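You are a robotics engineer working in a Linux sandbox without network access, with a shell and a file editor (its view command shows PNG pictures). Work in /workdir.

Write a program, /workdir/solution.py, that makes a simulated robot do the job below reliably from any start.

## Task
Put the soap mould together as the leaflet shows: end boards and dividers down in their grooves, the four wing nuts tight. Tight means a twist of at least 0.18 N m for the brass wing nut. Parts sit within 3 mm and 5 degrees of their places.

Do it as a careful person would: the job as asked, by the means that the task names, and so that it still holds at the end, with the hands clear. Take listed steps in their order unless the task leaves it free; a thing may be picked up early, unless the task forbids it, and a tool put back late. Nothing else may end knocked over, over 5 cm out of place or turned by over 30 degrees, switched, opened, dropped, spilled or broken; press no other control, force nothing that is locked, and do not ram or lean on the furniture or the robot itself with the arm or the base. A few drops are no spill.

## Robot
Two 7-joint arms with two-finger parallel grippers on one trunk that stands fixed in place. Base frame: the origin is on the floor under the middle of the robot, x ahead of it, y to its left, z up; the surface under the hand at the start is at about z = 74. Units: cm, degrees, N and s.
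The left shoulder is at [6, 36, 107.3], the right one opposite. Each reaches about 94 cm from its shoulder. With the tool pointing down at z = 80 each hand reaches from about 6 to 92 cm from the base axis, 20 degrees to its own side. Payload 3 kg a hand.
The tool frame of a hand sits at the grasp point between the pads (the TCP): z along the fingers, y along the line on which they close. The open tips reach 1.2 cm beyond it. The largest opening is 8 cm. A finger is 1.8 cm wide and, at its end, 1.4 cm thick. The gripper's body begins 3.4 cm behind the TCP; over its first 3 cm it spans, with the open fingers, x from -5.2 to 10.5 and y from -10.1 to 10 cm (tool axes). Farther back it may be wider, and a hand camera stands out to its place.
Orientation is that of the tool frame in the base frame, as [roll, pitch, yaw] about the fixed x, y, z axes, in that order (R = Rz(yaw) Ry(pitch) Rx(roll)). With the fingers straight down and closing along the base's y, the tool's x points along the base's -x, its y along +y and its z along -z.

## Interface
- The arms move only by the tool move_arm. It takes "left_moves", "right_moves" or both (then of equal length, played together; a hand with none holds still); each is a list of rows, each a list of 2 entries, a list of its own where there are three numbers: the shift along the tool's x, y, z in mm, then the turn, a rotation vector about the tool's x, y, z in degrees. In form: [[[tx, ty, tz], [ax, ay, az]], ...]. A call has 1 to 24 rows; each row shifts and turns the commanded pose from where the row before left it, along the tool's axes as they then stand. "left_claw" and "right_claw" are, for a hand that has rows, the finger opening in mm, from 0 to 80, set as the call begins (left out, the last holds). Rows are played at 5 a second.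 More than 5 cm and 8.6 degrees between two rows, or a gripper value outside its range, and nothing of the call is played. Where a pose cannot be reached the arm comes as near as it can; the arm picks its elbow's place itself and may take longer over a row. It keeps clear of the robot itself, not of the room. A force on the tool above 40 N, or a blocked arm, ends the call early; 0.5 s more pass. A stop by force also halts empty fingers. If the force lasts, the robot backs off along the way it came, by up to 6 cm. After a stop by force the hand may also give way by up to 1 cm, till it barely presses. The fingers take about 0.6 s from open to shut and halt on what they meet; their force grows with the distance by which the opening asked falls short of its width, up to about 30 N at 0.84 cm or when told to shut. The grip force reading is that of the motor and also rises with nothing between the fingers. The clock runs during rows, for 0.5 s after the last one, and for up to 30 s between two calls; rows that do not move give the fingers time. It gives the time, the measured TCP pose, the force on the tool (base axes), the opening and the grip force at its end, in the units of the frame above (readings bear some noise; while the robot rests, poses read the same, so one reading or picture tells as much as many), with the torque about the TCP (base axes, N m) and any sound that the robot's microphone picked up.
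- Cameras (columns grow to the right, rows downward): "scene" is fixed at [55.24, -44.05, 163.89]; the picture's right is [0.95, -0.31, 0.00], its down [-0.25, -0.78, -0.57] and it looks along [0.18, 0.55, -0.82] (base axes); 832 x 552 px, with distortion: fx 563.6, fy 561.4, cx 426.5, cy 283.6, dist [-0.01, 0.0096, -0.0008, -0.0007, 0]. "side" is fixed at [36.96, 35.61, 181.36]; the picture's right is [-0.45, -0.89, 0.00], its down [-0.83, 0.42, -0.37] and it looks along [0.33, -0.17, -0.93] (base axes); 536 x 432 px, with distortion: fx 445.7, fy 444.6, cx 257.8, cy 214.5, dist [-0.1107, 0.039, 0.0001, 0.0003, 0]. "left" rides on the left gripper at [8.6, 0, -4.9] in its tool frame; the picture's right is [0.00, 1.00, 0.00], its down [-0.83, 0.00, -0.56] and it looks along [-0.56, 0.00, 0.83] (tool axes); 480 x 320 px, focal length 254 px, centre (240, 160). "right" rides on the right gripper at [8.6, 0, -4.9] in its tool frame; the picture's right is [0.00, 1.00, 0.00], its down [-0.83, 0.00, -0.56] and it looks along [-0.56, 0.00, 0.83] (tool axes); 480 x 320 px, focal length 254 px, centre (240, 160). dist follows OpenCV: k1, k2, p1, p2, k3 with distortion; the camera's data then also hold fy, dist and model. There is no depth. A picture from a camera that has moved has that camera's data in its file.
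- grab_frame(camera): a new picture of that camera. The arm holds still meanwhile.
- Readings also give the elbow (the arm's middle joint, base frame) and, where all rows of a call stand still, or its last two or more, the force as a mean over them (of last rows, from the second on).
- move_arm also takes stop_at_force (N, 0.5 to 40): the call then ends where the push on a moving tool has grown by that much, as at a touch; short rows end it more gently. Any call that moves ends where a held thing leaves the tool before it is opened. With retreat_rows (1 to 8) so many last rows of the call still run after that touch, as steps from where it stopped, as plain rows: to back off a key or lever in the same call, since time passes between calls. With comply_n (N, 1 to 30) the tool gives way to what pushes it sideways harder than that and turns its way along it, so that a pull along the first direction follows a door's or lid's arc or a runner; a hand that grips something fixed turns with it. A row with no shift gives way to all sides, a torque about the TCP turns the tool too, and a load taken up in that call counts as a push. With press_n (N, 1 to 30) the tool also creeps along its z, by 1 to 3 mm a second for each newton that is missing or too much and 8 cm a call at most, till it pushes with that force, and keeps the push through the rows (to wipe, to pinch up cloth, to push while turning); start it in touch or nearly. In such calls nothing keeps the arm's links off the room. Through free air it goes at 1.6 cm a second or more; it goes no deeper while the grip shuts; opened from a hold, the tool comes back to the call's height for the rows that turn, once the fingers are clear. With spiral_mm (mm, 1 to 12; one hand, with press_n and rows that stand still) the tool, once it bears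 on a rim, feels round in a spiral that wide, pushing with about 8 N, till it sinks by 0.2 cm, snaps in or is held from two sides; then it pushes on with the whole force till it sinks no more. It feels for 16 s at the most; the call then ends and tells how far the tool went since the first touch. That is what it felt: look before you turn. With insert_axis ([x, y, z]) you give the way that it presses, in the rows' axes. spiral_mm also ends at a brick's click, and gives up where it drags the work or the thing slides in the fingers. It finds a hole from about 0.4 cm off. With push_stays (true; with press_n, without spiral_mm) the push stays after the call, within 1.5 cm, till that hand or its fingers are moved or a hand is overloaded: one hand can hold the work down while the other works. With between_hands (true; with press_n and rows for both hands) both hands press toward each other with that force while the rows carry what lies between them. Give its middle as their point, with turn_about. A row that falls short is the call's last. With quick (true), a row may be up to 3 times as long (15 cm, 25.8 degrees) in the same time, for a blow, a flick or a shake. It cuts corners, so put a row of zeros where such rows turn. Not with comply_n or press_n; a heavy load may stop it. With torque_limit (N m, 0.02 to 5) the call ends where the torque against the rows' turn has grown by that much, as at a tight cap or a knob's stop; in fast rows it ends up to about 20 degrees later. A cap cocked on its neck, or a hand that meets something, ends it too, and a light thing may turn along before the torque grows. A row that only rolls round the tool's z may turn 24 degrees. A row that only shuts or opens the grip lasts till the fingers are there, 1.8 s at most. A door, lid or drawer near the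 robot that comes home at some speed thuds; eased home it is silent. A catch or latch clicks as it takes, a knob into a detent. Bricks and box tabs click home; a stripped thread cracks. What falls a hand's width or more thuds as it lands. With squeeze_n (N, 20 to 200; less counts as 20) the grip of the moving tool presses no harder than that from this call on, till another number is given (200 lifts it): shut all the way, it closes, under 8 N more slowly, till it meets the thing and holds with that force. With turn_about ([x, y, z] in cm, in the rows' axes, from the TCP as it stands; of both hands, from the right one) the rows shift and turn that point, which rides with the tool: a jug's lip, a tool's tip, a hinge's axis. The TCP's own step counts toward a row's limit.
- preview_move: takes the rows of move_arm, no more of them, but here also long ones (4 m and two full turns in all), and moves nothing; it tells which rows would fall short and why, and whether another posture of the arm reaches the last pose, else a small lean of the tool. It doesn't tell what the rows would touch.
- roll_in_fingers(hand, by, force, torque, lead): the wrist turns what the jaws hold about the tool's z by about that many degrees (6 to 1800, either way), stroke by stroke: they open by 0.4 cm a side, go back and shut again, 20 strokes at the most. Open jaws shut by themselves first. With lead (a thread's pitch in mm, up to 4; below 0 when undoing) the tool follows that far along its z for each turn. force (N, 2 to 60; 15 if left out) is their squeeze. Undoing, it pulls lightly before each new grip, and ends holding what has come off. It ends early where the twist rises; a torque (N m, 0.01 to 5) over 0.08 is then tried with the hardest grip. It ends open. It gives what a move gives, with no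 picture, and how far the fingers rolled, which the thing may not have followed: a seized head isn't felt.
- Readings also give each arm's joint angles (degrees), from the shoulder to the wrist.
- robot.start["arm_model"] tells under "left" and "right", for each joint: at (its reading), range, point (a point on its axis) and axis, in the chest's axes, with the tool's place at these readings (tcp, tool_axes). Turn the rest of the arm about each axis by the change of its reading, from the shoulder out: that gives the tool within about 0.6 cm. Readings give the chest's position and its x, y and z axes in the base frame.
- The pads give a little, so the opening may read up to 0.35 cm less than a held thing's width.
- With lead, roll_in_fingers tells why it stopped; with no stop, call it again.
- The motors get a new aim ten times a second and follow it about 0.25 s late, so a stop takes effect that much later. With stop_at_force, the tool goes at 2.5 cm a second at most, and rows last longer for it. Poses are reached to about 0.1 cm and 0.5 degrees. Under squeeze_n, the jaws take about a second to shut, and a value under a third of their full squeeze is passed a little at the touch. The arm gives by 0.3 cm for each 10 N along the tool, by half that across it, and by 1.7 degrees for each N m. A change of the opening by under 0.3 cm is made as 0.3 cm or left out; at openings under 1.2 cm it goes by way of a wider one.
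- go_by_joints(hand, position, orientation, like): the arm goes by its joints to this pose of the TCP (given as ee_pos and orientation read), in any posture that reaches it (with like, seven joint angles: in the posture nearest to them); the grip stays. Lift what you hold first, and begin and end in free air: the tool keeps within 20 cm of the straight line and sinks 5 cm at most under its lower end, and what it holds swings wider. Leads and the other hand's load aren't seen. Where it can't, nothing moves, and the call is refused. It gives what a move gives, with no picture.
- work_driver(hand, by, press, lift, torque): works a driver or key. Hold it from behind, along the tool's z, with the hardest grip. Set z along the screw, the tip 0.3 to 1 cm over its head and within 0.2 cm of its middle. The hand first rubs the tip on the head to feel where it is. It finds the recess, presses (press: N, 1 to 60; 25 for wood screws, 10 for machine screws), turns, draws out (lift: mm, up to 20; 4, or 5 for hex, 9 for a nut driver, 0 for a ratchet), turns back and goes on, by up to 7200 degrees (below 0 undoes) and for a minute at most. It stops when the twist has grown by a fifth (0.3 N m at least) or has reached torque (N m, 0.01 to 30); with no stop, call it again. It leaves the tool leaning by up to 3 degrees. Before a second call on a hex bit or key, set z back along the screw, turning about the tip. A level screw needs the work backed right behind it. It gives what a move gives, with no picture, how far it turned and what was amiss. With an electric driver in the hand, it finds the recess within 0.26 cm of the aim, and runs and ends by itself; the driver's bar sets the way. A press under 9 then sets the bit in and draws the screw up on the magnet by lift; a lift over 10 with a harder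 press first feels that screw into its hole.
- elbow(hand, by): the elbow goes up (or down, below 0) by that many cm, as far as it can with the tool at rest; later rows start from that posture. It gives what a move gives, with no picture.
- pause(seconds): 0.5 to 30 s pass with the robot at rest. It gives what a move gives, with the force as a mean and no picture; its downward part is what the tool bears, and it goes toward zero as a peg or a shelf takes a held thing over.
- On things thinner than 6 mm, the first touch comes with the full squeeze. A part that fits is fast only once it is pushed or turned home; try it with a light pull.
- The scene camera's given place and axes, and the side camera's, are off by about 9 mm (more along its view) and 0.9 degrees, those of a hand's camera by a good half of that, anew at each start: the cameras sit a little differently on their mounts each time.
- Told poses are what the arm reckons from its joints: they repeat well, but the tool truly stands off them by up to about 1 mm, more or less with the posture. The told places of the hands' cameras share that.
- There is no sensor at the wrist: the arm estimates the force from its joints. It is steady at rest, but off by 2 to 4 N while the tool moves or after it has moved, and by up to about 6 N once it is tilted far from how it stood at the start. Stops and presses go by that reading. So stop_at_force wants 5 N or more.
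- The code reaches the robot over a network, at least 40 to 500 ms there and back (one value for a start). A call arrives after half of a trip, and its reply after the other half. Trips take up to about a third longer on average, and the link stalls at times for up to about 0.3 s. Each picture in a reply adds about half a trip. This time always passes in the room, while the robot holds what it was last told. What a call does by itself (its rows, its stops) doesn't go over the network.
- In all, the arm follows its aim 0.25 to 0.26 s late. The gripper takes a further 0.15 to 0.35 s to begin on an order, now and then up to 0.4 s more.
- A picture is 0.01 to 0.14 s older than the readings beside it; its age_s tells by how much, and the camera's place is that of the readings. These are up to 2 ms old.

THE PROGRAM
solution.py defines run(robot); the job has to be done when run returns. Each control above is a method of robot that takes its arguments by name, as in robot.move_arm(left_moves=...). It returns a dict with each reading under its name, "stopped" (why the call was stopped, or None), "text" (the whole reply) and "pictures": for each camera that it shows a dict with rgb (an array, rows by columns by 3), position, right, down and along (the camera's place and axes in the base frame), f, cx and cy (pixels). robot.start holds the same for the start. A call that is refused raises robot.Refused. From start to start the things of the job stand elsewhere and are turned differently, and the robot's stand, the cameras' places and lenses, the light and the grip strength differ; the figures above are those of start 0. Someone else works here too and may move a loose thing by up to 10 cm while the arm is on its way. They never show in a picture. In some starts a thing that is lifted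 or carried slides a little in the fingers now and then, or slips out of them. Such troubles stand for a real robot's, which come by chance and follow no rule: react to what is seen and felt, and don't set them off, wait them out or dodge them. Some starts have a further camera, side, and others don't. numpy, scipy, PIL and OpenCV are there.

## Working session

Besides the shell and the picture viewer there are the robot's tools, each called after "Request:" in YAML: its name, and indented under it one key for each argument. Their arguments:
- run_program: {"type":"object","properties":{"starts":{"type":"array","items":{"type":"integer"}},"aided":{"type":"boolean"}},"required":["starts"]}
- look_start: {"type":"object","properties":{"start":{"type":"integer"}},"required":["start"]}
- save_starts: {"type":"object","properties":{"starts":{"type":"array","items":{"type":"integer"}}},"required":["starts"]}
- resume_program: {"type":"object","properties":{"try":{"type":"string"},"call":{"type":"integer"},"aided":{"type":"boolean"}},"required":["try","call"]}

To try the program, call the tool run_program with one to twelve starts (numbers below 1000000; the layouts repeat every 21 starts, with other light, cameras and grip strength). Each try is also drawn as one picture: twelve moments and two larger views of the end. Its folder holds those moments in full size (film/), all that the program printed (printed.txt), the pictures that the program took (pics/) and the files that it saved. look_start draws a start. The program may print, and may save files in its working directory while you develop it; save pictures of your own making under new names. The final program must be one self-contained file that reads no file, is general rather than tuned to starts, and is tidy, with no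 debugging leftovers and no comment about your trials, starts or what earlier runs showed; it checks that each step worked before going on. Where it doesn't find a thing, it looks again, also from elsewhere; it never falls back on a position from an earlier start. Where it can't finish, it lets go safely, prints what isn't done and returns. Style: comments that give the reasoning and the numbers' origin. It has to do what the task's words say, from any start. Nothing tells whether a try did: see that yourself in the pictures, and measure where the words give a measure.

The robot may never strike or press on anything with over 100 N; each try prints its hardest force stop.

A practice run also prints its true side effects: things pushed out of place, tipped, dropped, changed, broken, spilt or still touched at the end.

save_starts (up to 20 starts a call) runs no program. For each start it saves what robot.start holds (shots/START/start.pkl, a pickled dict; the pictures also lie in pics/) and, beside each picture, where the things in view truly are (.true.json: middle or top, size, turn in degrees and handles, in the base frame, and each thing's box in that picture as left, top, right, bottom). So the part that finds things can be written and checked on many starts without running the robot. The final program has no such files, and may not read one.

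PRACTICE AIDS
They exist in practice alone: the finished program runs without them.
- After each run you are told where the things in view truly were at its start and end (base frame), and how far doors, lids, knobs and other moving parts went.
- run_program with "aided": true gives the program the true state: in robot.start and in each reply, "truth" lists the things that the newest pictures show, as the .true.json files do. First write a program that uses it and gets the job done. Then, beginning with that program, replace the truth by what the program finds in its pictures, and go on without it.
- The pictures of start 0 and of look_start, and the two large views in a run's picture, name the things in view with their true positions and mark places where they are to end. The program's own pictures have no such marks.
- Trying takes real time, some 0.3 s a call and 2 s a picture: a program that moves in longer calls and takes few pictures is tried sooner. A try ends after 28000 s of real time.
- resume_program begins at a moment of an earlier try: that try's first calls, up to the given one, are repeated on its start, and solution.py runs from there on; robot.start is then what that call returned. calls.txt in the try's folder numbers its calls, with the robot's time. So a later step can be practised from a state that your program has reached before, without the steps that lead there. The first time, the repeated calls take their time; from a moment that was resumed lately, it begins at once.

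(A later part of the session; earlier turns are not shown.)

```bash
cd /workdir; cat src/h_job.py; cat dev/fuzz.py
```

```text
# ---------------------------------------------------------------- handling
def between_pads(shape, pose):
    """The pose in the tool frame once the pads have centred a thing and turned it square to them."""
    axis = pose.R[:, np.abs(pose.R[1]).argmax()]
    pose = Pose(R=turn(np.degrees(np.cross(axis * np.sign(axis[1]), [0, 1, 0])))) @ pose
    return pose.shifted([0, -pose(shape.middle)[1], 0])


def resting(shape, xy, R, level=TABLE):
    """The pose, turned by R, at which a shape's middle is over xy and its lowest point at that level."""
    lowest = (np.concatenate(shape.corners) @ R[2]).min()
    return Pose(np.append(xy - (R @ shape.middle)[:2], level - lowest), R)


def skimming(point, R, level=TABLE):
    """The tool's pose that has a low point between the pads, their lowest corner 0.8 mm over that level."""
    height = level + 0.08 - 1.25 * R[2, 2] + 0.9 * abs(R[2, 0])
    # The more the hand leans, the nearer the point has to be to that corner.
    x = -np.clip(1.2 * R[2, 0], -0.6, 0.6)
    return Pose(point - R @ [x, 0, (point[2] - height - x * R[2, 0]) / R[2, 2]], R)


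def way_out(thing, tool):
    """A hand leaves a thing upward; a side that stands on its end, back along the fingers."""
    return -tool.R[:, 2] if thing.on_end else UP


class Grip:
    """The tool's pose in a thing's frame, and the thing's width between the pads."""

    def __init__(self, pose, width, play=0.6, spread=0.0):
        self.pose, self.width, self.spread = pose, width, spread
        # How far the fingers lean when the thing is upright.
        self.lean = np.linalg.norm(pose.tool_lean)
        # Under 1.2 cm the fingers go by way of a wider opening.
        self.opening = min(max(width + 2 * play, 1.4), 8.0)

    def holds(self, opening):
        """The pads give, so the opening reads up to 0.35 cm less than the width."""
        return max(self.width - 0.37 - self.spread, 0.1) < opening < self.width + 0.15 + self.spread


class Hands:
    """Takes, carries and sets down things."""

    def __init__(self, robot):
        self.bench = Bench()
        self.arms = self.left, self.right = [Arm(robot, name, self.bench) for name in ('left', 'right')]
        self.unfinished = []  # the grips, as (arm, pose), that did not end with the thing set down

    def use(self, arm):
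        """The arms work one at a time; the other waits beside the robot."""
        for other in self.arms:
            if other is not arm or arm.astray:
                other.park()
        return arm

    @staticmethod
    def can_come_down(arm, relief, poses, opening, strained=False):
        """For each pose, whether the arm reaches it and the hand has room on its way down to it."""
        able = relief.admits(poses, opening) if poses else np.zeros(0, bool)
        for rise in (0.0, 9.0):
            if able.any():
                q, stretch = arm.kinematics.solve([pose.raised(rise) for pose in itertools.compress(poses, able)])
                able[able] = arm.kinematics.within(q, stretch, strained) & relief.admits_arm(arm.kinematics.forearm(q))
        return able

    def can_grip(self, arm, relief, shape, poses, grip, strained=False):
        """For each of these poses of a part, whether the arm can take or leave it there by this grip."""
        tools = [pose @ grip.pose for pose in poses]
        able = self.can_come_down(arm, relief, tools, grip.opening, strained)
        # To a side on its end the hand comes from over its top, 6 cm off.
        for rise in (0, 12) if poses and Thing(shape, poses[0]).on_end else ():
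            beside = [tool.shifted(rise * UP - 6 * tool.R[:, 2]) for tool in itertools.compress(tools, able)]
            able[able] = self.can_come_down(arm, relief, beside, grip.opening)
        return able

    def choose(self, thing, grips, goals, arms, strained=False):
        """The first grip, with an arm and a goal, that serves both to take the thing and to put it there.

        One that has gone wrong in that very place comes last, and is given up after the second time.
        """
        def failures(grip, arm):
            return sum(other is arm and pose.near(thing.pose @ grip.pose, 1.0, 12.0) for other, pose in self.unfinished)
        relief = Relief(self.bench, [thing])
        for grip, arm in sorted(itertools.product(grips, arms), key=lambda pair: failures(*pair)):
            if failures(grip, arm) < 2 and self.can_grip(arm, relief, thing.shape, [thing.pose], grip, strained)[0]:
                for first in range(0, len(goals), 200):
                    able = self.can_grip(arm, relief, thing.shape, goals[first:first + 200], grip)
                    if able.any():
                        return arm, grip, goals[first + able.argmax()]
        return None

    def sees(self, arm, things, freedom=STANDING, view=None):
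        """Fits things to a new picture; someone may have moved them since they were last seen."""
        poses = [thing.pose for thing in things]
        share = fit(things, [view or arm.look()], self.bench.scene(arm.name), freedom, SEARCHING[1:])
        if share > (STILL_THERE if things[0].pose.near(poses[0], 0.4, 3.0) else FOUND):
            return True
        for thing, pose in zip(things, poses):
            thing.pose = pose
        return False

    def relook(self, arm, things, freedom=STANDING, view=None):
        if not self.sees(arm, things, freedom, view):
            raise Failed(f'the {things[0].shape.name} is not where it was')

    def lower(self, arm, goal, within=0.3):
        """Straight to a pose that should be free, feeling for what may be in the way."""
        arm.move(goal, step=0.5, settle=1, stop_at_force=10)
        if arm.pose.distance(goal) > within:
            raise Failed(f'the {arm.name} hand met something at {np.round(arm.pose.p, 1)}')

    def close_on(self, arm, things, grip):
        """Grips the first of some things that stand together."""
        thing = things[0]
        goal = thing.pose @ grip.pose
        out = way_out(thing, goal)
        # From 6 cm off the camera sees the thing ahead of the fingers.
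        self.use(arm).travel(goal.shifted(6 * out), claw=grip.opening)
        view = arm.look()
        if thing.racked:
            self.relook(arm, self.bench.rack(), view=view)
        self.relook(arm, things, view=view)
        goal = thing.pose @ grip.pose
        self.unfinished.append((arm, goal))
        # The last stretch runs along the pads, for a board that leans.
        closing = goal.R[:, 1]
        arm.move(goal.shifted(4 * unit(out - out @ closing * closing)))
        self.lower(arm, goal)
        arm.hold = grip
        # The pads turn a lying nut square, which presses it on the table; a soft grip leaves the arm time to give.
        if grip.spread:
            arm.grip(0, rows=7, squeeze_n=20)
        if not grip.holds(arm.grip(0, rows=6, squeeze_n=200)) or arm.stopped:
            raise Failed(f'the fingers missed the {thing.shape.name}')

    def take(self, arm, thing, grip):
        self.close_on(arm, [thing], grip)
        view = arm.look()
        held = view.tool.inverse() @ thing.pose
        arm.load, arm.origin = thing, thing.pose
        thing.pose = arm.gripped = held if grip.spread else between_pads(thing.shape, held)
        thing.holder, thing.racked = arm.name, False
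        arm.sighted = self.sight(arm, view, arm.gripped)
        # A board that has fallen into the mould may be jammed in a groove; a stiff pull would lift the side too.
        if arm.origin.lean > 6 and arm.origin(thing.shape.middle)[2] > FLOOR:
            if not arm.move(arm.aim.raised(4.8), step=0.2, comply_n=2):
                raise Failed(f'the {thing.shape.name} did not come free')
            arm.aim = arm.look().tool

    def sight(self, arm, view, guess):
        """The load's pose in the tool frame as one picture gives it; it is free to slide and pivot on the pads."""
        thing = Thing(arm.load.shape, guess)
        thing.holder = arm.name
        scene = [other for other in self.bench.scene(arm.name) if other is not arm.load]
        fit([thing], [view], scene, (0.4, 0.03, 0.4, 0.3, 3.0, 0.3), (0.6, 0.3, 0.15, 0.15))
        return thing.pose

    def release(self, arm):
        """Lets go and backs off till the camera sees the thing."""
        thing = arm.load
        thing.pose = arm.look().tool @ thing.pose
        thing.holder = arm.load = None
        self.unfinished.pop()
        arm.grip(arm.hold.opening)
        arm.hold = None
        arm.move(arm.aim.shifted(7 * way_out(thing, arm.aim)), step=2.0)

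    def check_load(self, arm, view):
        """Makes sure that the load is still there, and measures how it lies in the fingers."""
        thing = arm.load
        if not arm.hold.holds(arm.opening):
            raise Failed(f'the {thing.shape.name} slipped out of the fingers')
        sighted = self.sight(arm, view, arm.sighted)
        change = sighted @ arm.sighted.inverse()
        corners = arm.gripped(np.concatenate(thing.shape.corners))
        print('    slid', thing.shape.name, np.abs(change(corners) - corners).max(0), change.p, turn_vector(change.R))  # DEV
        # A picture tells this well only for a wide part; a board held by its faces shows just an edge.
        wide = thing.shape is SIDE or thing.shape is not NUT and abs(arm.gripped.R[1, 1]) > 0.9
        if wide and np.abs(change(corners) - corners).max() > 0.15:
            arm.gripped, arm.sighted = change @ arm.gripped, sighted
        thing.pose = arm.gripped
        fit([thing], [view], self.bench.scene(arm.name), (0.01, 0.03, 0.01, 0.3, 0.05, 0.3))

    def put_down(self, arm, goal):
        """Sets the load on the table."""
        thing, tool = arm.load, goal @ arm.hold.pose
        # It may hang lower in the fingers than it was taken, most of all a side that hangs endways.
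        sag = 4.0 if Thing(thing.shape, goal).on_end else 1.0
        arm.travel(tool.raised(sag + 1))
        self.check_load(arm, arm.look())
        if thing.shape is SIDE:
            # On its end it topples from 5 degrees of lean, so it is set right and pressed down lightly.
            tool = (goal @ thing.pose.inverse()).raised(-0.15)
            arm.move(tool.raised(sag + 1))
        self.lower(arm, tool, within=sag)
        self.release(arm)
        if thing.shape is SIDE:
            thing.pose = thing.pose.at_height(goal.p[2])

    def carry(self, thing, grips, goals, strained=False):
        """Moves a thing to the first of these places on the table that it can get to; returns the arm, if any."""
        plan = self.choose(thing, grips, goals, self.arms if thing.shape in (NUT, SIDE) else self.arms[::-1], strained)
        if plan:
            self.take(plan[0], thing, plan[1])
            self.put_down(plan[0], plan[2])
        return plan and plan[0]

    def slide(self, arm, things, grip, poses):
        """Leads the first of some things along the table through these poses, as far as it follows."""
        self.close_on(arm, things, grip)
        first, slip = poses[0], Pose()
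        # The route holds only if no one has moved them meanwhile.
        for k in range(1, len(poses), 6) if things[0].pose.near(first, 1.0, 4.0) else ():
            arrived = arm.play([pose @ grip.pose for pose in poses[k:k + 6]])
            led = arm.pose @ grip.pose.inverse()
            led = Pose([*led.p[:2], first.p[2]], turn([0, 0, led.yaw - first.yaw]) @ first.R)
            place_together(things, led @ slip)
            if not (arrived and self.sees(arm, things) and things[0].pose.near(led, 1.5, 6.0)):
                break
            slip = led.inverse() @ things[0].pose
        arm.grip(grip.opening)
        arm.hold = None
        arm.move(arm.aim.raised(8), step=2.5)

    def let_go(self):
        """After a mishap: what is still held goes back where it came from, and the hands rise clear."""
        for arm in self.arms:
            arm.aim = arm.look().tool
            if arm.load and arm.hold.holds(arm.opening):
                goal = arm.origin @ arm.load.pose.inverse()
                try:
                    arm.travel(goal.raised(2.5))
                    arm.move(goal, step=0.3, settle=1, stop_at_force=8)
                except Failed as reason:
                    print(f'Letting go here: {reason}.')
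            if arm.load:
                arm.load.holder, arm.load.pose, arm.load = None, arm.origin, None
            if arm.hold:
                arm.grip(arm.hold.opening)
                arm.hold = None
            if arm.aim.p[2] < self.bench.skyline + 8:
                arm.move(arm.aim.at_height(self.bench.skyline + 9), step=1.5)

    def line_up(self, arm, place):
        """Brings the load to the pose that `place` gives for each new picture."""
        for _ in range(4):
            view = arm.look()
            self.check_load(arm, view)
            want = place(view) @ arm.load.pose.inverse()
            corners = np.concatenate(arm.load.solids())
            error = np.abs(want(corners) - view.tool(corners)).max(0)
            print('    line_up', error)  # DEV
            # The arm's own friction leaves about 0.5 mm.
            if (error < [0.07, 0.07, 0.12]).all():
                break
            arm.move(want @ view.tool.inverse() @ arm.aim, settle=1)
"""fuzz.py SHAPE seed0 seed1 : dry plan with one random fall of that shape; prints dead ends"""
import lib
from lib import *
lib.fit=lambda *a,**k:0
arms=[FakeArm('left'),FakeArm('right')]
for a in arms: a.look=lambda:None
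class Slip(Exception): pass
class Done(Exception): pass
class J(Job):
    def __init__(s,b,shape,rng):
        s.bench=b; s.arms=s.left,s.right=arms; s.tight=set(); s.unfinished=[]; s.log=[]; b.find_nuts=s.refind
        s.shape,s.rng,s.dropped=shape,rng,None; s.count=rng.integers({SIDE:2,END:2,DIVIDER:4,NUT:8}[shape]); s.after=0
    def refind(s,v): s.bench.things.append(s.t)
    def relook(s,*a,**k): pass
    def find_mould(s,arm): pass
    def say(s,x):
        if s.dropped: s.log.append(x); s.after+=1
    def slide(s,arm,things,grip,poses): place_together(things,poses[-1]); s.say('slide-'+things[0].shape.name+str(tuple(int(x) for x in things[0].middle[:2])).replace(' ',''))
    def take(s,arm,t,g): s.t=t; s.g=g; t.racked=False
    def maybe(s,to):
        t,rng,b=s.t,s.rng,s.bench
        if t.shape is not s.shape or s.dropped: return
        s.count-=1
        if s.count>=0: return
        rel=Relief(b,[t])
        for _ in range(3000):
            f=max(0,rng.uniform(-.4,.9)); xy=t.middle[:2]*(1-f)+f*to[:2]+rng.normal(size=2)*(3 if t.shape is SIDE else 4.5)
            if t.shape is NUT: p=lying_nut(*xy,rng.uniform(0,360),NUT_RESTS[rng.choice(4,p=[.7,.1,.1,.1])])
            elif t.shape is SIDE: p=resting(SIDE,xy,turn([0,0,t.pose.yaw+rng.normal()*15])@turn([rng.choice([90,-90]),0,0]))
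            else: p=resting(t.shape,xy,turn([0,0,rng.uniform(0,360)])@turn([0,rng.choice([90,-90]),0]))
            pts=p(patch(t.shape.low*[1,1,1],[t.shape.high[0]-t.shape.low[0],0,0],[0,0,t.shape.high[2]],0.5)) if t.shape is SIDE else p(t.shape.points)
            if rel.at(rel.room,pts).min()>0 and b.inside(p(t.shape.middle))>(2 if t.shape is NUT else 3): break
        else: raise Done
        t.pose=p; s.dropped=t; s.log.append(f'drop{t.middle[:2].round().astype(int)}'); s.pic=draw(b,[],3)
        pickle.dump([(t.shape.name,t.pose.p,t.pose.R,t.seat,t.racked) for t in b.things],open(f'/tmp/drop_{s.tag}.pkl','wb'))
        raise Slip
    def seat(s,k,pose):
        s.t.seat=k; s.t.pose=pose; s.say('seat')
        if s.t is s.dropped: raise Done
    def insert(s,arm,k,seat,*a):
        s.maybe((s.bench.base.pose@seat).p); s.seat(k,s.bench.base.pose@seat)
    def put_down(s,arm,goal):
        s.maybe(goal.p); t=s.t
        if t.shape is NUT: t.pose=standing(*goal.p[:2],goal.yaw) if goal.lean<60 else goal
        else: t.pose=resting(t.shape,goal(t.shape.middle)[:2],goal.R)
        s.say(f"{arm.name[0]}-{t.shape.name[:4]}{t.middle[:2].round().astype(int)}"+('^' if t.pose.lean<20 else '|' if t.on_end else '_'))
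    def start_thread(s,arm,k):
        s.maybe(s.bench.base.pose(STUDS[k])); s.tight.add(k); s.seat(k,s.bench.base.pose@nut_seats(k)[0])
def restore(tag):
    b=true_bench(int(tag.split('_')[1])%21); names={v.name:v for v in SHAPES.values()}; b.things=[]
    for n,p,R,seat,racked in pickle.load(open(f'/tmp/drop_{tag}.pkl','rb')):
        t=Thing(names[n],Pose(p,R)); t.seat,t.racked=seat,racked; b.things.append(t)
    return b
if __name__=='__main__':
    shape=SHAPES[sys.argv[1]]; seeds=range(int(sys.argv[2]),int(sys.argv[3])) if len(sys.argv)==4 and ',' not in sys.argv[2] else map(int,sys.argv[2].strip(',').split(','))
    for seed in seeds:
        j=J(true_bench(seed%21),shape,np.random.default_rng(seed)); j.tag=f'{sys.argv[1]}_{seed}'; t0=time.time(); last=None; res='ok'
        for t in j.bench.things: t.racked=t.shape in(END,DIVIDER)
        for _ in range(5):
            try: j.work(); res='nodrop' if not j.dropped else 'ok'; break
            except Slip: pass
            except Done: res='ok'; break
            except Failed as e:
                res='FAILED '+str(e)
                if last==j.after: break
                last=j.after
        if res.startswith('F'): Image.fromarray(np.hstack([getattr(j,'pic',draw(j.bench,[],3)),draw(j.bench,[],3)])).save(f'/tmp/fz_{j.tag}.png')
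        print(j.tag,round(time.time()-t0),res,' '.join(j.log)[:260],flush=True)
```

```bash
cd /workdir; cat src/g_plan.py src/b_arm.py
```

```text
# ---------------------------------------------------------------- room for the hand
def body_points():
    """The hand behind its fingers, in the tool frame, 3 mm larger than it measures in pictures."""
    angle = np.arange(0, 2 * np.pi, 0.3)
    wrist = [np.c_[5.5 * np.cos(angle), 5.5 * np.sin(angle), 0 * angle - back] for back in (11, 15, 20, 25)]
    # Half the width, and the outline in x and z, of the body, the camera and the box across from it.
    parts = [(10.6, [(-3.4, -10.5), (-3.4, -4.8), (-2.0, -3.1), (2.0, -3.1), (3.4, -4.8), (3.4, -10.5)]),
             (4.6, [(3.4, -4.8), (9.9, -4.8), (11.2, -6.7)]), (2.1, [(-2.8, -4.4), (-5.4, -4.4), (-5.5, -8.0)])]
    faces = [patch([x0, -y, z0], [x1 - x0, 0, z1 - z0], [0, 2 * y, 0], 0.9)
             for y, outline in parts for (x0, z0), (x1, z1) in zip(outline, outline[1:])]
    return np.concatenate(wrist + faces)


BODY = body_points()


def hand_points(opening):
    outline = [(0.0, 1.25), (1.4, 1.25), (1.55, -0.6), (3.4, -3.4)]
    faces = [patch([-0.9, side * (opening / 2 + y0), z0], [0, side * (y1 - y0), z1 - z0], [1.8, 0, 0], 0.5)
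             for side in (1, -1) for (y0, z0), (y1, z1) in zip(outline, outline[1:])]
    return np.concatenate(faces + [BODY])


class Relief:
    """How high things stand over each cell of the table; they count 3 mm wider than they are."""

    def __init__(self, bench, without=()):
        self.grid = bench.fine
        heights = np.float32(bench.backdrop)
        solids = [solid for thing in bench.scene() if thing not in without for solid in thing.solids()]
        for solid in sorted(solids, key=lambda solid: solid[:, 2].max()):
            cv2.fillConvexPoly(heights, cv2.convexHull(self.grid.cells(solid)[:, ::-1].copy()), solid[:, 2].max())
        self.heights = cv2.dilate(heights, cv2.getStructuringElement(cv2.MORPH_ELLIPSE, (3, 3)))
        # The points on the forearm lie up to 4 cm apart.
        self.wide = cv2.dilate(heights, cv2.getStructuringElement(cv2.MORPH_ELLIPSE, (19, 19)))
        self.room = ndimage.distance_transform_edt(self.heights < TABLE + 0.1) * self.grid.cell

    def at(self, values, points):
        return values[tuple(np.moveaxis(self.grid.cells(points), -1, 0))]

    def admits(self, poses, opening):
        """Whether the hand can come straight down to each pose."""
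        points = hand_points(opening)
        placed = np.array([pose(points) for pose in poses])
        return (placed[..., 2] > self.at(self.heights, placed) - 0.02).all(1)

    def admits_arm(self, points):
        return (points[..., 2] > self.at(self.wide, points)).all(1)


# ---------------------------------------------------------------- a route for the base
def on_base(states, local):
    """Where a point of the base lies when the base has this x, y and yaw."""
    x, y, yaw = np.moveaxis(np.asarray(states), -1, 0)
    c, s = np.cos(np.radians(yaw)), np.sin(np.radians(yaw))
    return np.stack([x + c * local[0] - s * local[1], y + s * local[0] + c * local[1]], -1)


def base_distance(states, xy):
    """How far a place lies from the base in each of these states."""
    local = on_base(states * [0, 0, -1], np.moveaxis(xy[..., :2] - states[..., :2], -1, 0))
    return np.linalg.norm(np.maximum(np.abs(local) - np.array(BASE_SIZE[:2]) / 2, 0), axis=-1)


def spare_reach(states, task):
    """By how much the hands, with their fingers straight down, reach all their points."""
    return Kinematics.UPRIGHT_REACH - np.maximum.reduce([arm.kinematics.radius(on_base(states, p)) for arm, p in task])


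class BaseRoute:
    """Slides the base, in thought, to where the hands reach their work on it.

    A state is the base's x, y and yaw. A task lists pairs of an arm and a point of the base for it to reach.
    """

    TURN = 4.0

    def __init__(self, bench, arms):
        self.bench, self.arms = bench, arms
        self.here = bench.state
        self.nuts = [nut.middle for nut in bench.loose(NUT)]
        self.relief = Relief(bench, bench.mould() + bench.loose(NUT))

    @staticmethod
    def nearest(states, distance):
        """The least that a function of places gives along the base's rim."""
        half = np.array(BASE_SIZE[:2]) / 2
        rim = [half * [t, s] for s in (-1, 1) for t in np.linspace(-1, 1, 25)]
        rim += [half * [s, t] for s in (-1, 1) for t in np.linspace(-1, 1, 11)]
        return reduce(np.minimum, (distance(on_base(states, point)) for point in rim))

    def gaps(self, states):
        """From the base's rim to the nearest big thing, to the table's edge and to the nearest nut."""
        nuts = [base_distance(states, nut) - NUT_SPAN / 2 for nut in self.nuts]
        return (self.nearest(states, lambda xy: self.relief.at(self.relief.room, xy)),
                self.nearest(states, self.bench.inside), reduce(np.minimum, nuts, np.full(states.shape[:-1], 20.0)))

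    def spare_room(self, states, points):
        """How far the base stays from these points of a hand and its arm, with 2 cm in hand."""
        free = np.ones(self.bench.fine.shape, bool)
        free[tuple(self.bench.fine.cells(points[points[:, 2] < TAB_TOP + 0.5]).T)] = False
        room = ndimage.distance_transform_edt(free) * self.bench.fine.cell
        return self.nearest(states, lambda xy: self.relief.at(room, xy)) - 2.0

    @staticmethod
    def price(room, edge, nuts):
        """What a cm of the way costs: more through a narrow gap, or where a nut has to be put aside first."""
        return 1 + 8 * ramp(room, 2.5, 0.5) + 2 * ramp(nuts, 1.5, 0.3) + 100 * ramp(np.minimum(room, edge), 0.5, -0.5)

    def steered(self, wishes):
        """The cheapest route with a side as a firm handle, as (arm, grip, states).

        A wish is a weight and a function that gives, for states, the cm to spare.
        """
        grips = [Grip(side_seat(k) @ grip.pose, grip.width, 0.4)
                 for k in self.bench.seated(SIDE) for grip in top_grips(SIDE)[:2]]
        steps = np.arange(-34, 13), np.arange(-38, 39), np.arange(-120, 121, self.TURN)
        offsets = np.stack(np.meshgrid(*steps, indexing='ij'), -1)
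        states, away = self.here + offsets, np.abs(offsets / [1, 1, self.TURN]).max(-1)
        room, edge, nuts = self.gaps(states)
        price = self.price(room, edge, nuts)
        # Reach to spare and room around the mould are worth a longer way.
        lack = sum(weight * np.maximum(1.0 - spare, 0) + 6 * np.maximum(3.0 - spare, 0)
                   for weight, spare in ((weight, wish(states)) for weight, wish in wishes))
        lack += 6 * np.maximum(4 - room, 0) + 8 * np.maximum(3 - edge, 0) + np.maximum(6 - nuts, 0) + 5 * price
        # From a tight spot the first steps may have to be tight too.
        free = (np.minimum(room, edge) > 0.5) | (away <= 4)
        routes = []
        for arm, grip in itertools.product(self.arms, grips):
            hand = on_base(states, grip.pose.p)
            usable = free & arm.kinematics.reaches_upright(hand, states[..., 2] + grip.pose.tool_yaw)
            if usable[away == 0]:
                cost, before = self.costs(usable, price, (away == 0)[usable].argmax())
                total = cost + lack[usable]
                nodes = [total.argmin()]
                while before[nodes[-1]] >= 0:
                    nodes.append(before[nodes[-1]])
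                # The steps of the grid are smoothed out.
                path = np.pad(states[usable][nodes[::-1]], [(1, 1), (0, 0)], 'edge')
                routes.append((total.min(), arm, grip, ndimage.uniform_filter1d(path, 3, axis=0)))
        return min(routes, key=lambda route: route[0])[1:] if routes else None

    def costs(self, usable, price, start):
        """The cost of getting to each usable state, and the state before it."""
        number = np.where(usable, usable.cumsum().reshape(usable.shape) - 1, -1)
        links = []
        for step in itertools.product((-1, 0, 1), repeat=3):
            others = ndimage.shift(number, step, order=0, cval=-1)
            both = usable & (others >= 0)
            # A turn counts as the way of a point 10 cm from the middle.
            length = np.linalg.norm(np.multiply(step, [1, 1, 10 * np.radians(self.TURN)]))
            links.append((number[both], others[both], length * price[both]))
        rows, columns, lengths = map(np.concatenate, zip(*links))
        return dijkstra(sparse.csr_matrix((lengths, (rows, columns))), indices=start, return_predecessors=True)

    def trailing(self, handle, shift):
        """The states that the base goes through when one point of it is dragged along a line.

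        It turns like a trailer; its feet rub at about 13.5 cm from its middle.
        """
        path, step = [self.here], shift / 8
        for _ in range(8):
            lever = on_base(path[-1], handle) - path[-1][:2]
            angle = (lever[0] * step[1] - lever[1] * step[0]) / (13.5 ** 2 + lever @ lever)
            path.append(path[-1] + [*(step + angle * lever[::-1] * [1, -1]), np.degrees(angle)])

    def dragged(self, task):
        """Pulls of 6 cm by a stud, as (stud, states), those first that bring the task nearest."""
        pulls = [(stud, self.trailing(stud, shift)) for stud in STUDS for shift in circle(0, 0, 6.0)]
        paths = np.array([path for _, path in pulls])
        gain = spare_reach(paths[:, -1], task) - spare_reach(self.here, task)
        # A far stud wants a leaning hand.
        lean = [max(0, -max(spare_reach(self.here, [(arm, stud)]) for arm in self.arms)) for stud, _ in pulls]
        merit = gain - 0.3 * self.price(*self.gaps(paths[:, 1:])).mean(1) - 0.2 * np.array(lean)
        return [pulls[k] for k in np.argsort(-merit) if gain[k] > 0.5 and merit[k] > -6]


# ---------------------------------------------------------------- one arm
def line(start, goal, step=4.5, swing=8.0, twist=None, level=True):
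    """Poses along a straight line; `twist` is the whole turn about the vertical.

    With `level` the hand's lean turns with it, so that what it holds stays upright.
    Without, the lean keeps its bearing, which is what keeps far poses within reach.
    """
    twist = wrap(goal.tool_yaw - start.tool_yaw) if twist is None else twist
    carry = twist if level else 0.0
    lean, last_lean = start.tool_lean, turn([0, 0, -carry]) @ goal.tool_lean
    angle = np.hypot(twist, np.linalg.norm(last_lean - lean)) + 0.3 * min(abs(twist), np.linalg.norm(last_lean - lean))
    count = max(1, int(np.ceil(max(np.linalg.norm(goal.p - start.p) / step, angle / swing))))
    return [Pose(start.p + t * (goal.p - start.p),
                 turn(turn([0, 0, t * carry]) @ (lean + t * (last_lean - lean))) @ down(start.tool_yaw + t * twist))
            for t in np.arange(1, count + 1) / count]


class Arm:
    """Moves one hand. Rows are relative, so the commanded pose is kept here as `aim`."""

    def __init__(self, robot, name, bench):
        self.robot, self.name, self.bench = robot, name, bench
        start = robot.start
        chest = Pose(start['chest position'], np.array(start['chest axes']).T)
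        self.kinematics = Kinematics(start['arm_model'][name], chest)
        self.camera = Camera()
        self.load = self.hold = None  # the thing in the fingers, and the grip on it
        self.origin = None  # where the load was taken from
        self.gripped = self.sighted = None  # its pose in the tool frame as reckoned, and as a picture gave it then
        self.bias = np.zeros(3)
        self.read(start)
        self.look()
        self.aim = self.pose

    def read(self, reply):
        name = self.name
        R = Rotation.from_euler('xyz', reply[name + '_orientation'], degrees=True).as_matrix()
        self.told = np.array(reply[name + '_ee_pos'])
        self.pose = Pose(self.told + self.bias, R)
        self.joints = np.array(reply[name + '_joint angles'])
        self.opening = reply[name + '_opening']
        self.force = np.array(reply[name + '_contact_force'])  # DEV
        self.torque = np.array(reply[name + '_wrist_torque'])
        self.stopped = reply['stopped']

    def look(self):
        """A picture. Its camera data give the tool's pose more finely than the readings do."""
        picture = self.robot.grab_frame(camera=self.name)['pictures'][self.name]
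        view = View(picture, self.camera, self.opening)
        self.pose = view.tool
        self.bias += 0.3 * (view.tool.p - self.told - self.bias)
        return view

    def play(self, poses, claw=None, **options):
        """One row for each pose. Returns False if the robot ended the rows early."""
        if claw is not None:
            options[self.name + '_claw'] = 10.0 * claw
        for first in range(0, len(poses), 24):
            rows = []
            for pose in poses[first:first + 24]:
                step = self.aim.inverse() @ pose
                # The robot takes shifts in tenths of a mm; what is rounded off goes into the next row.
                shift, angles = np.round(10 * step.p, 1), np.round(turn_vector(step.R), 2)
                rows.append([shift.tolist(), angles.tolist()])
                self.aim = self.aim @ Pose(shift / 10, turn(angles))
            self.read(self.robot.move_arm(**{self.name + '_moves': rows}, **options))
            if self.stopped:
                self.aim = self.pose
                return False
        return True

    def move(self, goal, step=4.5, swing=8.0, settle=0, **options):
        return self.play(line(self.aim, goal, step, swing) + [goal] * settle, **options)

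    def roll(self, angle):
        """About the fingers' own axis, for which a row may be 24 degrees long."""
        count = int(abs(angle) / 23) + 1
        return self.play([self.aim @ Pose(R=turn([0, 0, angle * min(k + 1, count) / count])) for k in range(count + 1)])

    def first_yaw(self, p):
        """The yaw, over p, from which the wrist has its whole range left for tightening."""
        arm = self.kinematics
        return heading(p - arm.shoulder) + max(arm.spin * arm.low[6], arm.spin * arm.high[6]) - 4

    def turn_left(self):
        """How much farther the wrist can turn the tightening way."""
        arm = self.kinematics
        return arm.spin * self.joints[6] - min(arm.spin * arm.low[6], arm.spin * arm.high[6])

    def screw(self, axis, angle, sink=0.0, **options):
        """Clockwise about the vertical through a point."""
        count = int(np.ceil(angle / 8))
        return self.play([Pose(axis - sink * t * UP, turn([0, 0, -angle * t])) @ self.aim.shifted(-axis)
                          for t in np.arange(1, count + 1) / count], **options)

    def twist_to(self, goal):
        """The turn about the vertical that gets there without passing the wrist's end stop."""
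        arm = self.kinematics
        ends = [arm.spin * arm.wrist_angle(x.p, x.tool_yaw) + heading(x.p - arm.shoulder) for x in (self.aim, goal)]
        return ends[1] - ends[0]

    def clear_height(self, poses):
        """The TCP's height at which the hand and its load pass 1.3 cm over everything, turned as in these poses."""
        points = np.concatenate([hand_points(self.opening)] + (self.load.solids() if self.load else []))
        return self.bench.skyline + 1.3 - min((points @ pose.R[2]).min() for pose in poses)

    def travel(self, goal, claw=None):
        """Up to a clear height, across, and straight down."""
        # A board or side stays as it hangs, unless it is to be tipped.
        level = self.load and self.load.shape is not NUT and abs(self.aim.R[2, 2] - goal.R[2, 2]) < 0.03
        way = dict(twist=self.twist_to(goal), level=level)
        height = self.clear_height([self.aim] + line(self.aim, goal, **way))
        start, end = (x.at_height(max(x.p[2], height)) for x in (self.aim, goal))
        poses = line(self.aim, start, 2.5) if start.p[2] > self.aim.p[2] + 0.01 else []
        poses += line(start, end, **way)
        descent = line(end, goal, 2.5) if end.p[2] > goal.p[2] + 0.01 else []
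        if np.linalg.norm(goal.tool_lean) < 18:
            self.play(poses + [end] + descent + descent[-1:], claw)
        elif self.play(poses + [end], claw) and self.pose.near(end, 1.5, 3.0):
            # Behind a leaning hand the forearm comes low, and lower still with a drooping elbow.
            if abs(self.joints[2]) > 8:
                self.read(self.robot.elbow(hand=self.name, by=10))
            self.play(descent + [goal])
        if not self.pose.near(goal, 1.5, 3.0):
            self.aim = self.pose
            raise Failed(f'the {self.name} arm did not get to {np.round(goal.p, 1)}: {self.stopped}')
        # After a stop `aim` is only as good as a reading, and a slight twist in it adds up over a long
        # way. In free air the tool stands within 1.2 mm of its true aim, which tells that error.
        shift, angles = self.pose.p - self.aim.p, turn_vector(self.pose.R @ self.aim.R.T)
        if np.linalg.norm(shift) > 0.12:
            self.aim = Pose(self.pose.p, turn(0.5 * angles) @ self.aim.R)

    def grip(self, opening, rows=4, **options):
        self.play([self.aim] * rows, claw=opening, **options)
        return self.opening

    @property
    def astray(self):
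        """Whether the elbow has drifted so far that a shoulder joint may come to its end."""
        return self.joints[1] < 0 or abs(self.joints[2]) > 40

    def park(self):
        """Out of the other arm's way, with the elbow up and the upper arm leaning forward."""
        clear = self.bench.skyline + 9
        place = Pose([62.0, 56.0 * np.sign(self.kinematics.shoulder[1]), max(100.0, clear)], down(0))
        if self.aim.distance(place) > 0.5:
            top = self.aim.at_height(max(self.aim.p[2], clear))
            self.play(line(self.aim, top, 2.5) + line(top, place, twist=self.twist_to(place), level=False))
        if self.astray or self.pose.distance(place) > 1.0:
            like = self.kinematics.solve([place])[0][0]
            # If that is refused, the arm has to do with the posture that it has.
            with contextlib.suppress(self.robot.Refused):
                self.read(self.robot.go_by_joints(hand=self.name, position=place.p.tolist(),
                                                  orientation=[180.0, 0.0, 180.0], like=like.tolist()))
                self.aim = place
```

```bash
cd /workdir; cat src/a_core.py src/d_shapes.py
```

```text
"""Puts the soap mould together in the leaflet's order: sides, end boards, dividers, wing nuts.

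The hand cameras survey the table, and models of the parts are fitted to the pictures' edges.
The loose base is slid to where the hands reach their work on it. The wing nuts lie on their
sides, so each is stood up first. After any mishap the hands let go and the table is surveyed anew.

Lengths are in cm and angles in degrees, in the robot's base frame.
"""
import contextlib
import itertools
from functools import cached_property, reduce

import cv2
import numpy as np
from scipy import ndimage, sparse
from scipy.optimize import least_squares
from scipy.sparse.csgraph import dijkstra
from scipy.spatial import ConvexHull
from scipy.spatial.distance import cdist
from scipy.spatial.transform import Rotation

# ---------------------------------------------------------------- the parts
# Sizes as measured in rectified close-ups. The mould's own x runs along it.
TABLE = 74.0
BASE_SIZE = (30.0, 13.2, 1.8)
STUD_X, STUD_Y, STUD_RADIUS, STUD_HEIGHT = 12.8, 4.7, 0.4, 7.7
SIDE_SIZE = (28.8, 2.4, 5.2)
HOLE_RADIUS = 0.45
GROOVE_X = (-10.3, -6.0, -2.0, 2.0, 6.0, 10.3)
GROOVE_WIDTH = (1.12, 0.52, 0.52, 0.52, 0.52, 1.12)
GROOVE_DEPTH = 0.5
BLOCK_SIZE = (24.0, 9.0, 2.4)
SLOT_X = (-10.0, -6.0, -2.0, 2.0, 6.0, 10.0)
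SLOT_FLOOR = 0.8
END_SIZE = (1.0, 7.8, 5.2)
DIVIDER_SIZE = (0.4, 7.8, 5.2)
TAB_WIDTH, TAB_HEIGHT = 3.6, 1.8
FLOOR = TABLE + BASE_SIZE[2]
RIM = FLOOR + SIDE_SIZE[2]
STUD_TOP = TABLE + STUD_HEIGHT
TAB_TOP = FLOOR + DIVIDER_SIZE[2] + TAB_HEIGHT
# The nut's frame: origin in its bearing face, x along the wings, z up the thread.
WING_TIP = np.array([0.0, 0.0, 1.45])
NUT_SPAN = 3.8
# How it lies, on both wings, on its body and one wing, or upside down: its axis' lean, its roll, its middle's height.
NUT_RESTS = ((114.0, 0.0, 0.6), (95.0, 12.0, 0.68), (95.0, -12.0, 0.68), (180.0, 0.0, 1.0))
PITCH = 0.125

UP = np.array([0.0, 0.0, 1.0])


class Failed(Exception):
    """A step did not work; the message says which."""


# ---------------------------------------------------------------- geometry
def unit(v):
    return v / np.maximum(np.linalg.norm(v, axis=-1, keepdims=True), 1e-12)


def wrap(angle, period=360.0):
    return (angle + period / 2) % period - period / 2


def turn(vector):
    return Rotation.from_rotvec(vector, degrees=True).as_matrix()


def turn_vector(R):
    return Rotation.from_matrix(R).as_rotvec(degrees=True)


def heading(v):
    return np.degrees(np.arctan2(v[..., 1], v[..., 0]))


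def down(yaw, tilt=0.0):
    """Fingers down. At yaw 0 the camera is on the robot's side and looks ahead;
    a tilt above 0 swings the fingers toward the camera and so raises it."""
    return turn([0, 0, yaw]) @ np.diag([-1.0, 1.0, -1.0]) @ turn([0, tilt, 0])


class Pose:
    def __init__(self, p=(0.0, 0.0, 0.0), R=np.eye(3)):
        self.p, self.R = np.array(p, float), np.array(R, float)

    @staticmethod
    def flat(x, y, z, yaw):
        return Pose([x, y, z], turn([0, 0, yaw]))

    def __matmul__(self, other):
        return Pose(self.p + self.R @ other.p, self.R @ other.R)

    def __call__(self, points):
        return np.asarray(points, float) @ self.R.T + self.p

    def inverse(self):
        return Pose(-self.R.T @ self.p, self.R.T)

    def shifted(self, by):
        return Pose(self.p + by, self.R)

    def raised(self, by):
        return self.shifted(by * UP)

    def at_height(self, z):
        return self.raised(z - self.p[2])

    @property
    def yaw(self):
        return heading(self.R[:, 0])

    @property
    def lean(self):
        return np.degrees(np.arccos(np.clip(self.R[2, 2], -1, 1)))

    @property
    def tool_lean(self):
        """The rotation vector that swings fingers pointing straight down to where these point."""
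        axis = np.cross(-UP, self.R[:, 2])
        return unit(axis) * np.degrees(np.arctan2(np.linalg.norm(axis), -self.R[2, 2]))

    @property
    def tool_yaw(self):
        """The yaw of `down` that is left once the lean is taken out."""
        x, y = self.R[:, 0], self.R[:, 1]
        return np.degrees(np.arctan2(-x[1] - y[0], y[1] - x[0]))

    def distance(self, other):
        return np.linalg.norm(self.p - other.p)

    def near(self, other, distance, angle):
        return self.distance(other) < distance and np.linalg.norm(turn_vector(self.R.T @ other.R)) < angle


# The hand camera's nominal place in the tool frame; its columns are right, down, along.
MOUNT = Pose([8.6, 0.0, -4.9], [[0, -0.82688, -0.56238], [1, 0, 0], [0, -0.56238, 0.82688]])


# ---------------------------------------------------------------- kinematics
class Kinematics:
    """The arm as robot.start describes it, to judge poses before going there."""

    # Upper arm and forearm add up to 71.9 cm; near that the arm steers poorly.
    EASY_REACH, UTMOST_REACH = 70.6, 71.6
    # So far from the shoulder the fingers still point straight down, with 1 cm in hand.
    UPRIGHT_REACH = 78.3

    def __init__(self, model, chest):
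        self.at = np.array(model['at'])
        self.low, self.high = np.array(model['range']).T + [[6], [-6]]
        self.points = chest(model['point'])
        self.axes = unit(np.array(model['axis']) @ chest.R.T)
        self.tool = chest @ Pose(model['tcp'], np.array(model['tool_axes']).T)
        self.shoulder = self.points[0]
        # Which way the first and last joints turn the hand about the vertical; the arms are mirror images.
        self.swing, self.spin = np.sign(self.axes[[0, 6], 2])

    def wrist_angle(self, p, yaw):
        """The last joint's angle for fingers that point down with this yaw."""
        middle = (self.low[6] + self.high[6]) / 2
        return middle + wrap(self.spin * (yaw - heading(p[..., :2] - self.shoulder[:2])) - middle)

    def radius(self, p):
        return np.linalg.norm(p[..., :2] - self.shoulder[:2], axis=-1)

    def reaches_upright(self, p, yaw):
        angle = self.wrist_angle(p, yaw)
        return (self.radius(p) < self.UPRIGHT_REACH) & (angle > self.low[6]) & (angle < self.high[6])

    def forward(self, q):
        R, t = np.tile(np.eye(3), (len(q), 1, 1)), np.zeros((len(q), 3))
        points, axes = [], []
        for point, axis, angle in zip(self.points, self.axes, (q - self.at).T):
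            points.append(R @ point + t)
            axes.append(R @ axis)
            R = R @ turn(angle[:, None] * axis)
            t = points[-1] - R @ point
        return R @ self.tool.p + t, R @ self.tool.R, np.stack(points, 1), np.stack(axes, 1)

    def solve(self, poses):
        """Elbow-up joint angles for each pose and the wrist's distance from the shoulder, infinite out of range."""
        p, R = np.array([x.p for x in poses]), np.array([x.R for x in poses])
        q = np.tile([0.0, 40.0, 0.0, 95.0, 0.0, 45.0, 0.0], (len(p), 1))
        q[:, 0] = self.swing * heading(p - self.shoulder)
        q[:, 6] = upright = self.wrist_angle(p, np.array([x.tool_yaw for x in poses]))
        for _ in range(20):
            tcp, axes_now, points, axes = self.forward(q)
            error = np.c_[p - tcp, 30 * np.radians(turn_vector(R @ axes_now.transpose(0, 2, 1)))]
            size = np.linalg.norm(error, axis=1)
            J = np.concatenate([np.cross(axes, tcp[:, None] - points), 30 * axes], 2)
            J[:, 2] = 0
            step = error * np.minimum(1, 15 / np.maximum(size, 1e-9))[:, None]
            dq = J @ np.linalg.solve(J.transpose(0, 2, 1) @ J + 2 * np.eye(6), step[..., None])
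            q = q + np.degrees(dq[..., 0])
        stretch = np.linalg.norm(points[:, 4] - self.shoulder, axis=1)
        inside = ((q > self.low) & (q < self.high)).all(1) & (upright > self.low[6]) & (upright < self.high[6])
        # The wrist stays unflipped; only when it is well bent does it come round farther smoothly.
        inside &= np.abs(q[:, 4]) < np.where(q[:, 5] > 35, 135, 100)
        return q, np.where((size < 0.1) & inside, stretch, np.inf)

    def within(self, q, stretch, strained=False):
        """Unless strained, the elbow and the wrist both keep a bend."""
        return stretch < self.UTMOST_REACH if strained else (stretch < self.EASY_REACH) & (q[:, 5] > 12)

    def reaches(self, pose):
        return self.within(*self.solve([pose]))[0]

    def forearm(self, q):
        """Points on the forearm's end, which lies beside the wrist toward the other arm and is 11 cm thick.

        It swings down with the elbow's drift, so it counts the thicker the farther out.
        """
        _, _, points, axes = self.forward(q)
        back, inward = -self.swing * axes[:, 4], self.swing * axes[:, 5]
        local = np.array([[x, s, z] for s in (-6, -2, 2, 6, 10, 13) for along in (0, 5)
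                          for x, z in circle(along, 0, 5.5 + 0.2 * max(s, 0))])
        return points[:, 4:5] + local @ np.stack([back, inward, np.cross(back, inward)], 1)


# ---------------------------------------------------------------- models of the parts
# A look is [red, green, blue, is brass], of a top face and of a flank: medians over
# white-balanced pictures, with the table at 1. Steel mirrors too much to have one.
TABLE_LOOK = np.array([1.0, 1.0, 1.0, 0.0])
BEECH = ([1.65, 1.26, 0.86, 0], [0.83, 0.59, 0.36, 0])
WALNUT = ([0.65, 0.44, 0.34, 0], [0.28, 0.18, 0.13, 0])
WHITE = ([1.95, 1.84, 1.77, 0], [0.81, 0.75, 0.71, 0])
HOLE = ([0.26, 0.15, 0.05, 0],) * 2
BRASS = ([0.94, 0.63, 0.19, 1],) * 2
STEEL = ([np.nan] * 4,) * 2


def rectangle(x0, x1, y0, y1):
    return np.array([[x0, y0], [x1, y0], [x1, y1], [x0, y1]])


def circle(x, y, radius, corners=12):
    angle = np.arange(corners) * 2 * np.pi / corners
    return np.c_[x + radius * np.cos(angle), y + radius * np.sin(angle)]


def patch(corner, first, second, spacing):
    """Points over a parallelogram."""
    u, v = (np.linspace(0, 1, int(np.linalg.norm(side) / spacing) + 2) for side in (first, second))
    return (np.array(corner) + u[:, None, None] * first + v[:, None] * second).reshape(-1, 3)


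def prism(outline, low, high, axis=2, upper=None):
    """The two rings of corners of an outline that is drawn out along an axis."""
    upper = outline if upper is None else upper
    return np.array([np.insert(np.array(ring, float), axis, level, 1)
                     for ring, level in ((outline, low), (upper, high))])


def box(size):
    return prism(rectangle(-size[0] / 2, size[0] / 2, -size[1] / 2, size[1] / 2), 0, size[2])


class Shape:
    """Convex solids with their looks, and points along the edges that a picture may show."""

    def __init__(self, name, solids, outlines, spacing=0.3):
        self.name = name
        self.corners = [rings.reshape(-1, 3) for rings, _ in solids]
        self.planes = [np.unique(ConvexHull(c).equations.round(6), axis=0) for c in self.corners]
        self.looks = [np.array(look, float) for _, look in solids]
        every = np.concatenate(self.corners)
        self.low, self.high = every.min(0), every.max(0)
        self.middle = (self.low + self.high) / 2
        points, tangents = [], []
        for lower, upper in outlines:
            starts = np.concatenate([lower, upper, lower])
            ends = np.concatenate([np.roll(lower, 1, 0), np.roll(upper, 1, 0), upper])
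            for a, b in zip(starts, ends):
                length = np.linalg.norm(b - a)
                # Long edges get fewer points a cm, so that the short ones count too.
                count = int(np.ceil(np.sqrt(length * 0.5) / spacing)) if length > 0.1 else 0
                points += [a + (b - a) * (k + 1) / (count + 1) for k in range(count)]
                tangents += [(b - a) / length] * count
        self.points, self.tangents = np.array(points), np.array(tangents)


def base_shape():
    studs = [(prism(circle(x, y, STUD_RADIUS, 8), 0, STUD_HEIGHT), STEEL)
             for x in (-STUD_X, STUD_X) for y in (-STUD_Y, STUD_Y)]
    # It stands on 2 mm feet, and its bevelled edges show 1 mm inside its faces.
    slab = box(BASE_SIZE)
    slab[:, :, 2] = [[0.3], [BASE_SIZE[2] - 0.1]]
    return Shape('base', [(slab, WALNUT)] + studs, [slab], 0.15)


def side_shape():
    """Grooves on its +y face."""
    length, width, height = SIDE_SIZE
    face, back = width / 2, width / 2 - GROOVE_DEPTH
    walls = [x + s * w / 2 for x, w in zip(GROOVE_X, GROOVE_WIDTH) for s in (-1, 1)]
    lands = np.reshape([-length / 2] + walls + [length / 2], (-1, 2))
    # The plain face is cut in four, so that a close-up has enough points on its edges.
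    outline = [(x, -face) for x in np.linspace(length / 2, -length / 2, 5)]
    for x0, x1 in lands:
        outline += [(x0, back), (x0, face), (x1, face), (x1, back)]
    del outline[5], outline[-1]
    solids = [rectangle(-length / 2, length / 2, -face, back)] + [rectangle(*x, back - 0.01, face) for x in lands]
    holes = [prism(circle(x, 0, HOLE_RADIUS), height - 0.01, height + 0.002) for x in (-STUD_X, STUD_X)]
    return Shape('side', [(prism(s, 0, height), BEECH) for s in solids] + [(hole, HOLE) for hole in holes],
                 [prism(outline, 0, height)] + holes)


def divider_shape():
    thickness, width, height = DIVIDER_SIZE
    half, tab, top = width / 2, TAB_WIDTH / 2, height + TAB_HEIGHT
    outline = [(-half, 0), (half, 0), (half, height), (tab, height),
               (tab, top), (-tab, top), (-tab, height), (-half, height)]
    slabs = [prism(o, -thickness / 2, thickness / 2, 0)
             for o in (rectangle(-half, half, 0, height), rectangle(-tab, tab, height - 0.01, top), outline)]
    return Shape('divider', [(slab, WHITE) for slab in slabs[:2]], slabs[2:], 0.15)


def nut_shape():
    wing = np.array([(0.7, 0.25), (1.4, 0.65), (1.9, 1.4), (1.75, 1.9), (1.4, 2.05), (1.0, 1.9), (0.62, 1.0)])
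    solids = [prism(circle(0, 0, 0.8, 16), 0, 1.0, upper=circle(0, 0, 0.63, 16))]
    solids += [prism(wing * [side, 1], -0.17, 0.17, 1) for side in (1, -1)]
    return Shape('wing nut', [(solid, BRASS) for solid in solids], solids, 0.2)


BASE, SIDE, DIVIDER, NUT = base_shape(), side_shape(), divider_shape(), nut_shape()
END = Shape('end board', [(box(END_SIZE), BEECH)], [box(END_SIZE)], 0.15)
BLOCK = Shape('slotted block', [(box(BLOCK_SIZE), WALNUT)], [box(BLOCK_SIZE)], 0.15)
BOARDS = (END, DIVIDER, DIVIDER, DIVIDER, DIVIDER, END)


def lying_nut(x, y, yaw, rest=NUT_RESTS[0]):
    """A nut on its side; x, y is under its middle."""
    lean, roll, height = rest
    R = turn([0, 0, yaw]) @ turn([lean, 0, 0]) @ turn([0, 0, roll])
    return Pose(np.array([x, y, TABLE + height]) - R @ [0, 0, 1.05], R)


class Thing:
    """A part and where it is: in the base frame, or in the tool frame of the hand that holds it."""

    def __init__(self, shape, pose):
        self.shape, self.pose = shape, pose
        self.holder = None  # the name of the hand that holds it
        self.seat = None  # the number of its place in the mould, once it is there
        self.racked = False  # whether it stands in a slot of the block

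    def seen_from(self, view):
        return view.tool @ self.pose if self.holder else self.pose

    def solids(self):
        return [self.pose(corners) for corners in self.shape.corners]

    @property
    def middle(self):
        return self.pose(self.shape.middle)

    @property
    def on_end(self):
        return self.shape is SIDE and not self.holder and abs(self.pose.R[2, 0]) > 0.9


def place_together(things, pose):
    """Gives the first thing this pose; the others keep their places on it."""
    change = pose @ things[0].pose.inverse()
    for thing in things:
        thing.pose = change @ thing.pose


def cast(origin, rays, placed):
    """How far each ray gets among the (shape, pose) pairs, and the look of what it meets."""
    depth = np.where(rays[:, 2] < -1e-3, (TABLE - origin[2]) / np.minimum(rays[:, 2], -1e-3), 1e3)
    look = np.tile(TABLE_LOOK, (len(rays), 1))
    for shape, pose in placed:
        start, local = pose.inverse()(origin), rays @ pose.R + 1e-9
        slabs = (np.array([shape.low, shape.high])[:, None] - start) / local
        near = np.flatnonzero(slabs.min(0).max(1) < slabs.max(0).min(1))
        for planes, looks in zip(shape.planes, shape.looks) if len(near) else ():
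            slope = local[near] @ planes[:, :3].T
            at = -(planes[:, :3] @ start + planes[:, 3]) / slope
            entries = np.where(slope < 0, at, -np.inf)
            entry = entries.max(1)
            hit = (entry > 0) & (entry < np.where(slope > 0, at, np.inf).min(1)) & (entry < depth[near])
            upward = np.clip(planes[entries[hit].argmax(1), :3] @ pose.R[2], 0, 1)[:, None]
            depth[near[hit]], look[near[hit]] = entry[hit], upward * looks[0] + (1 - upward) * looks[1]
    return depth, look
```

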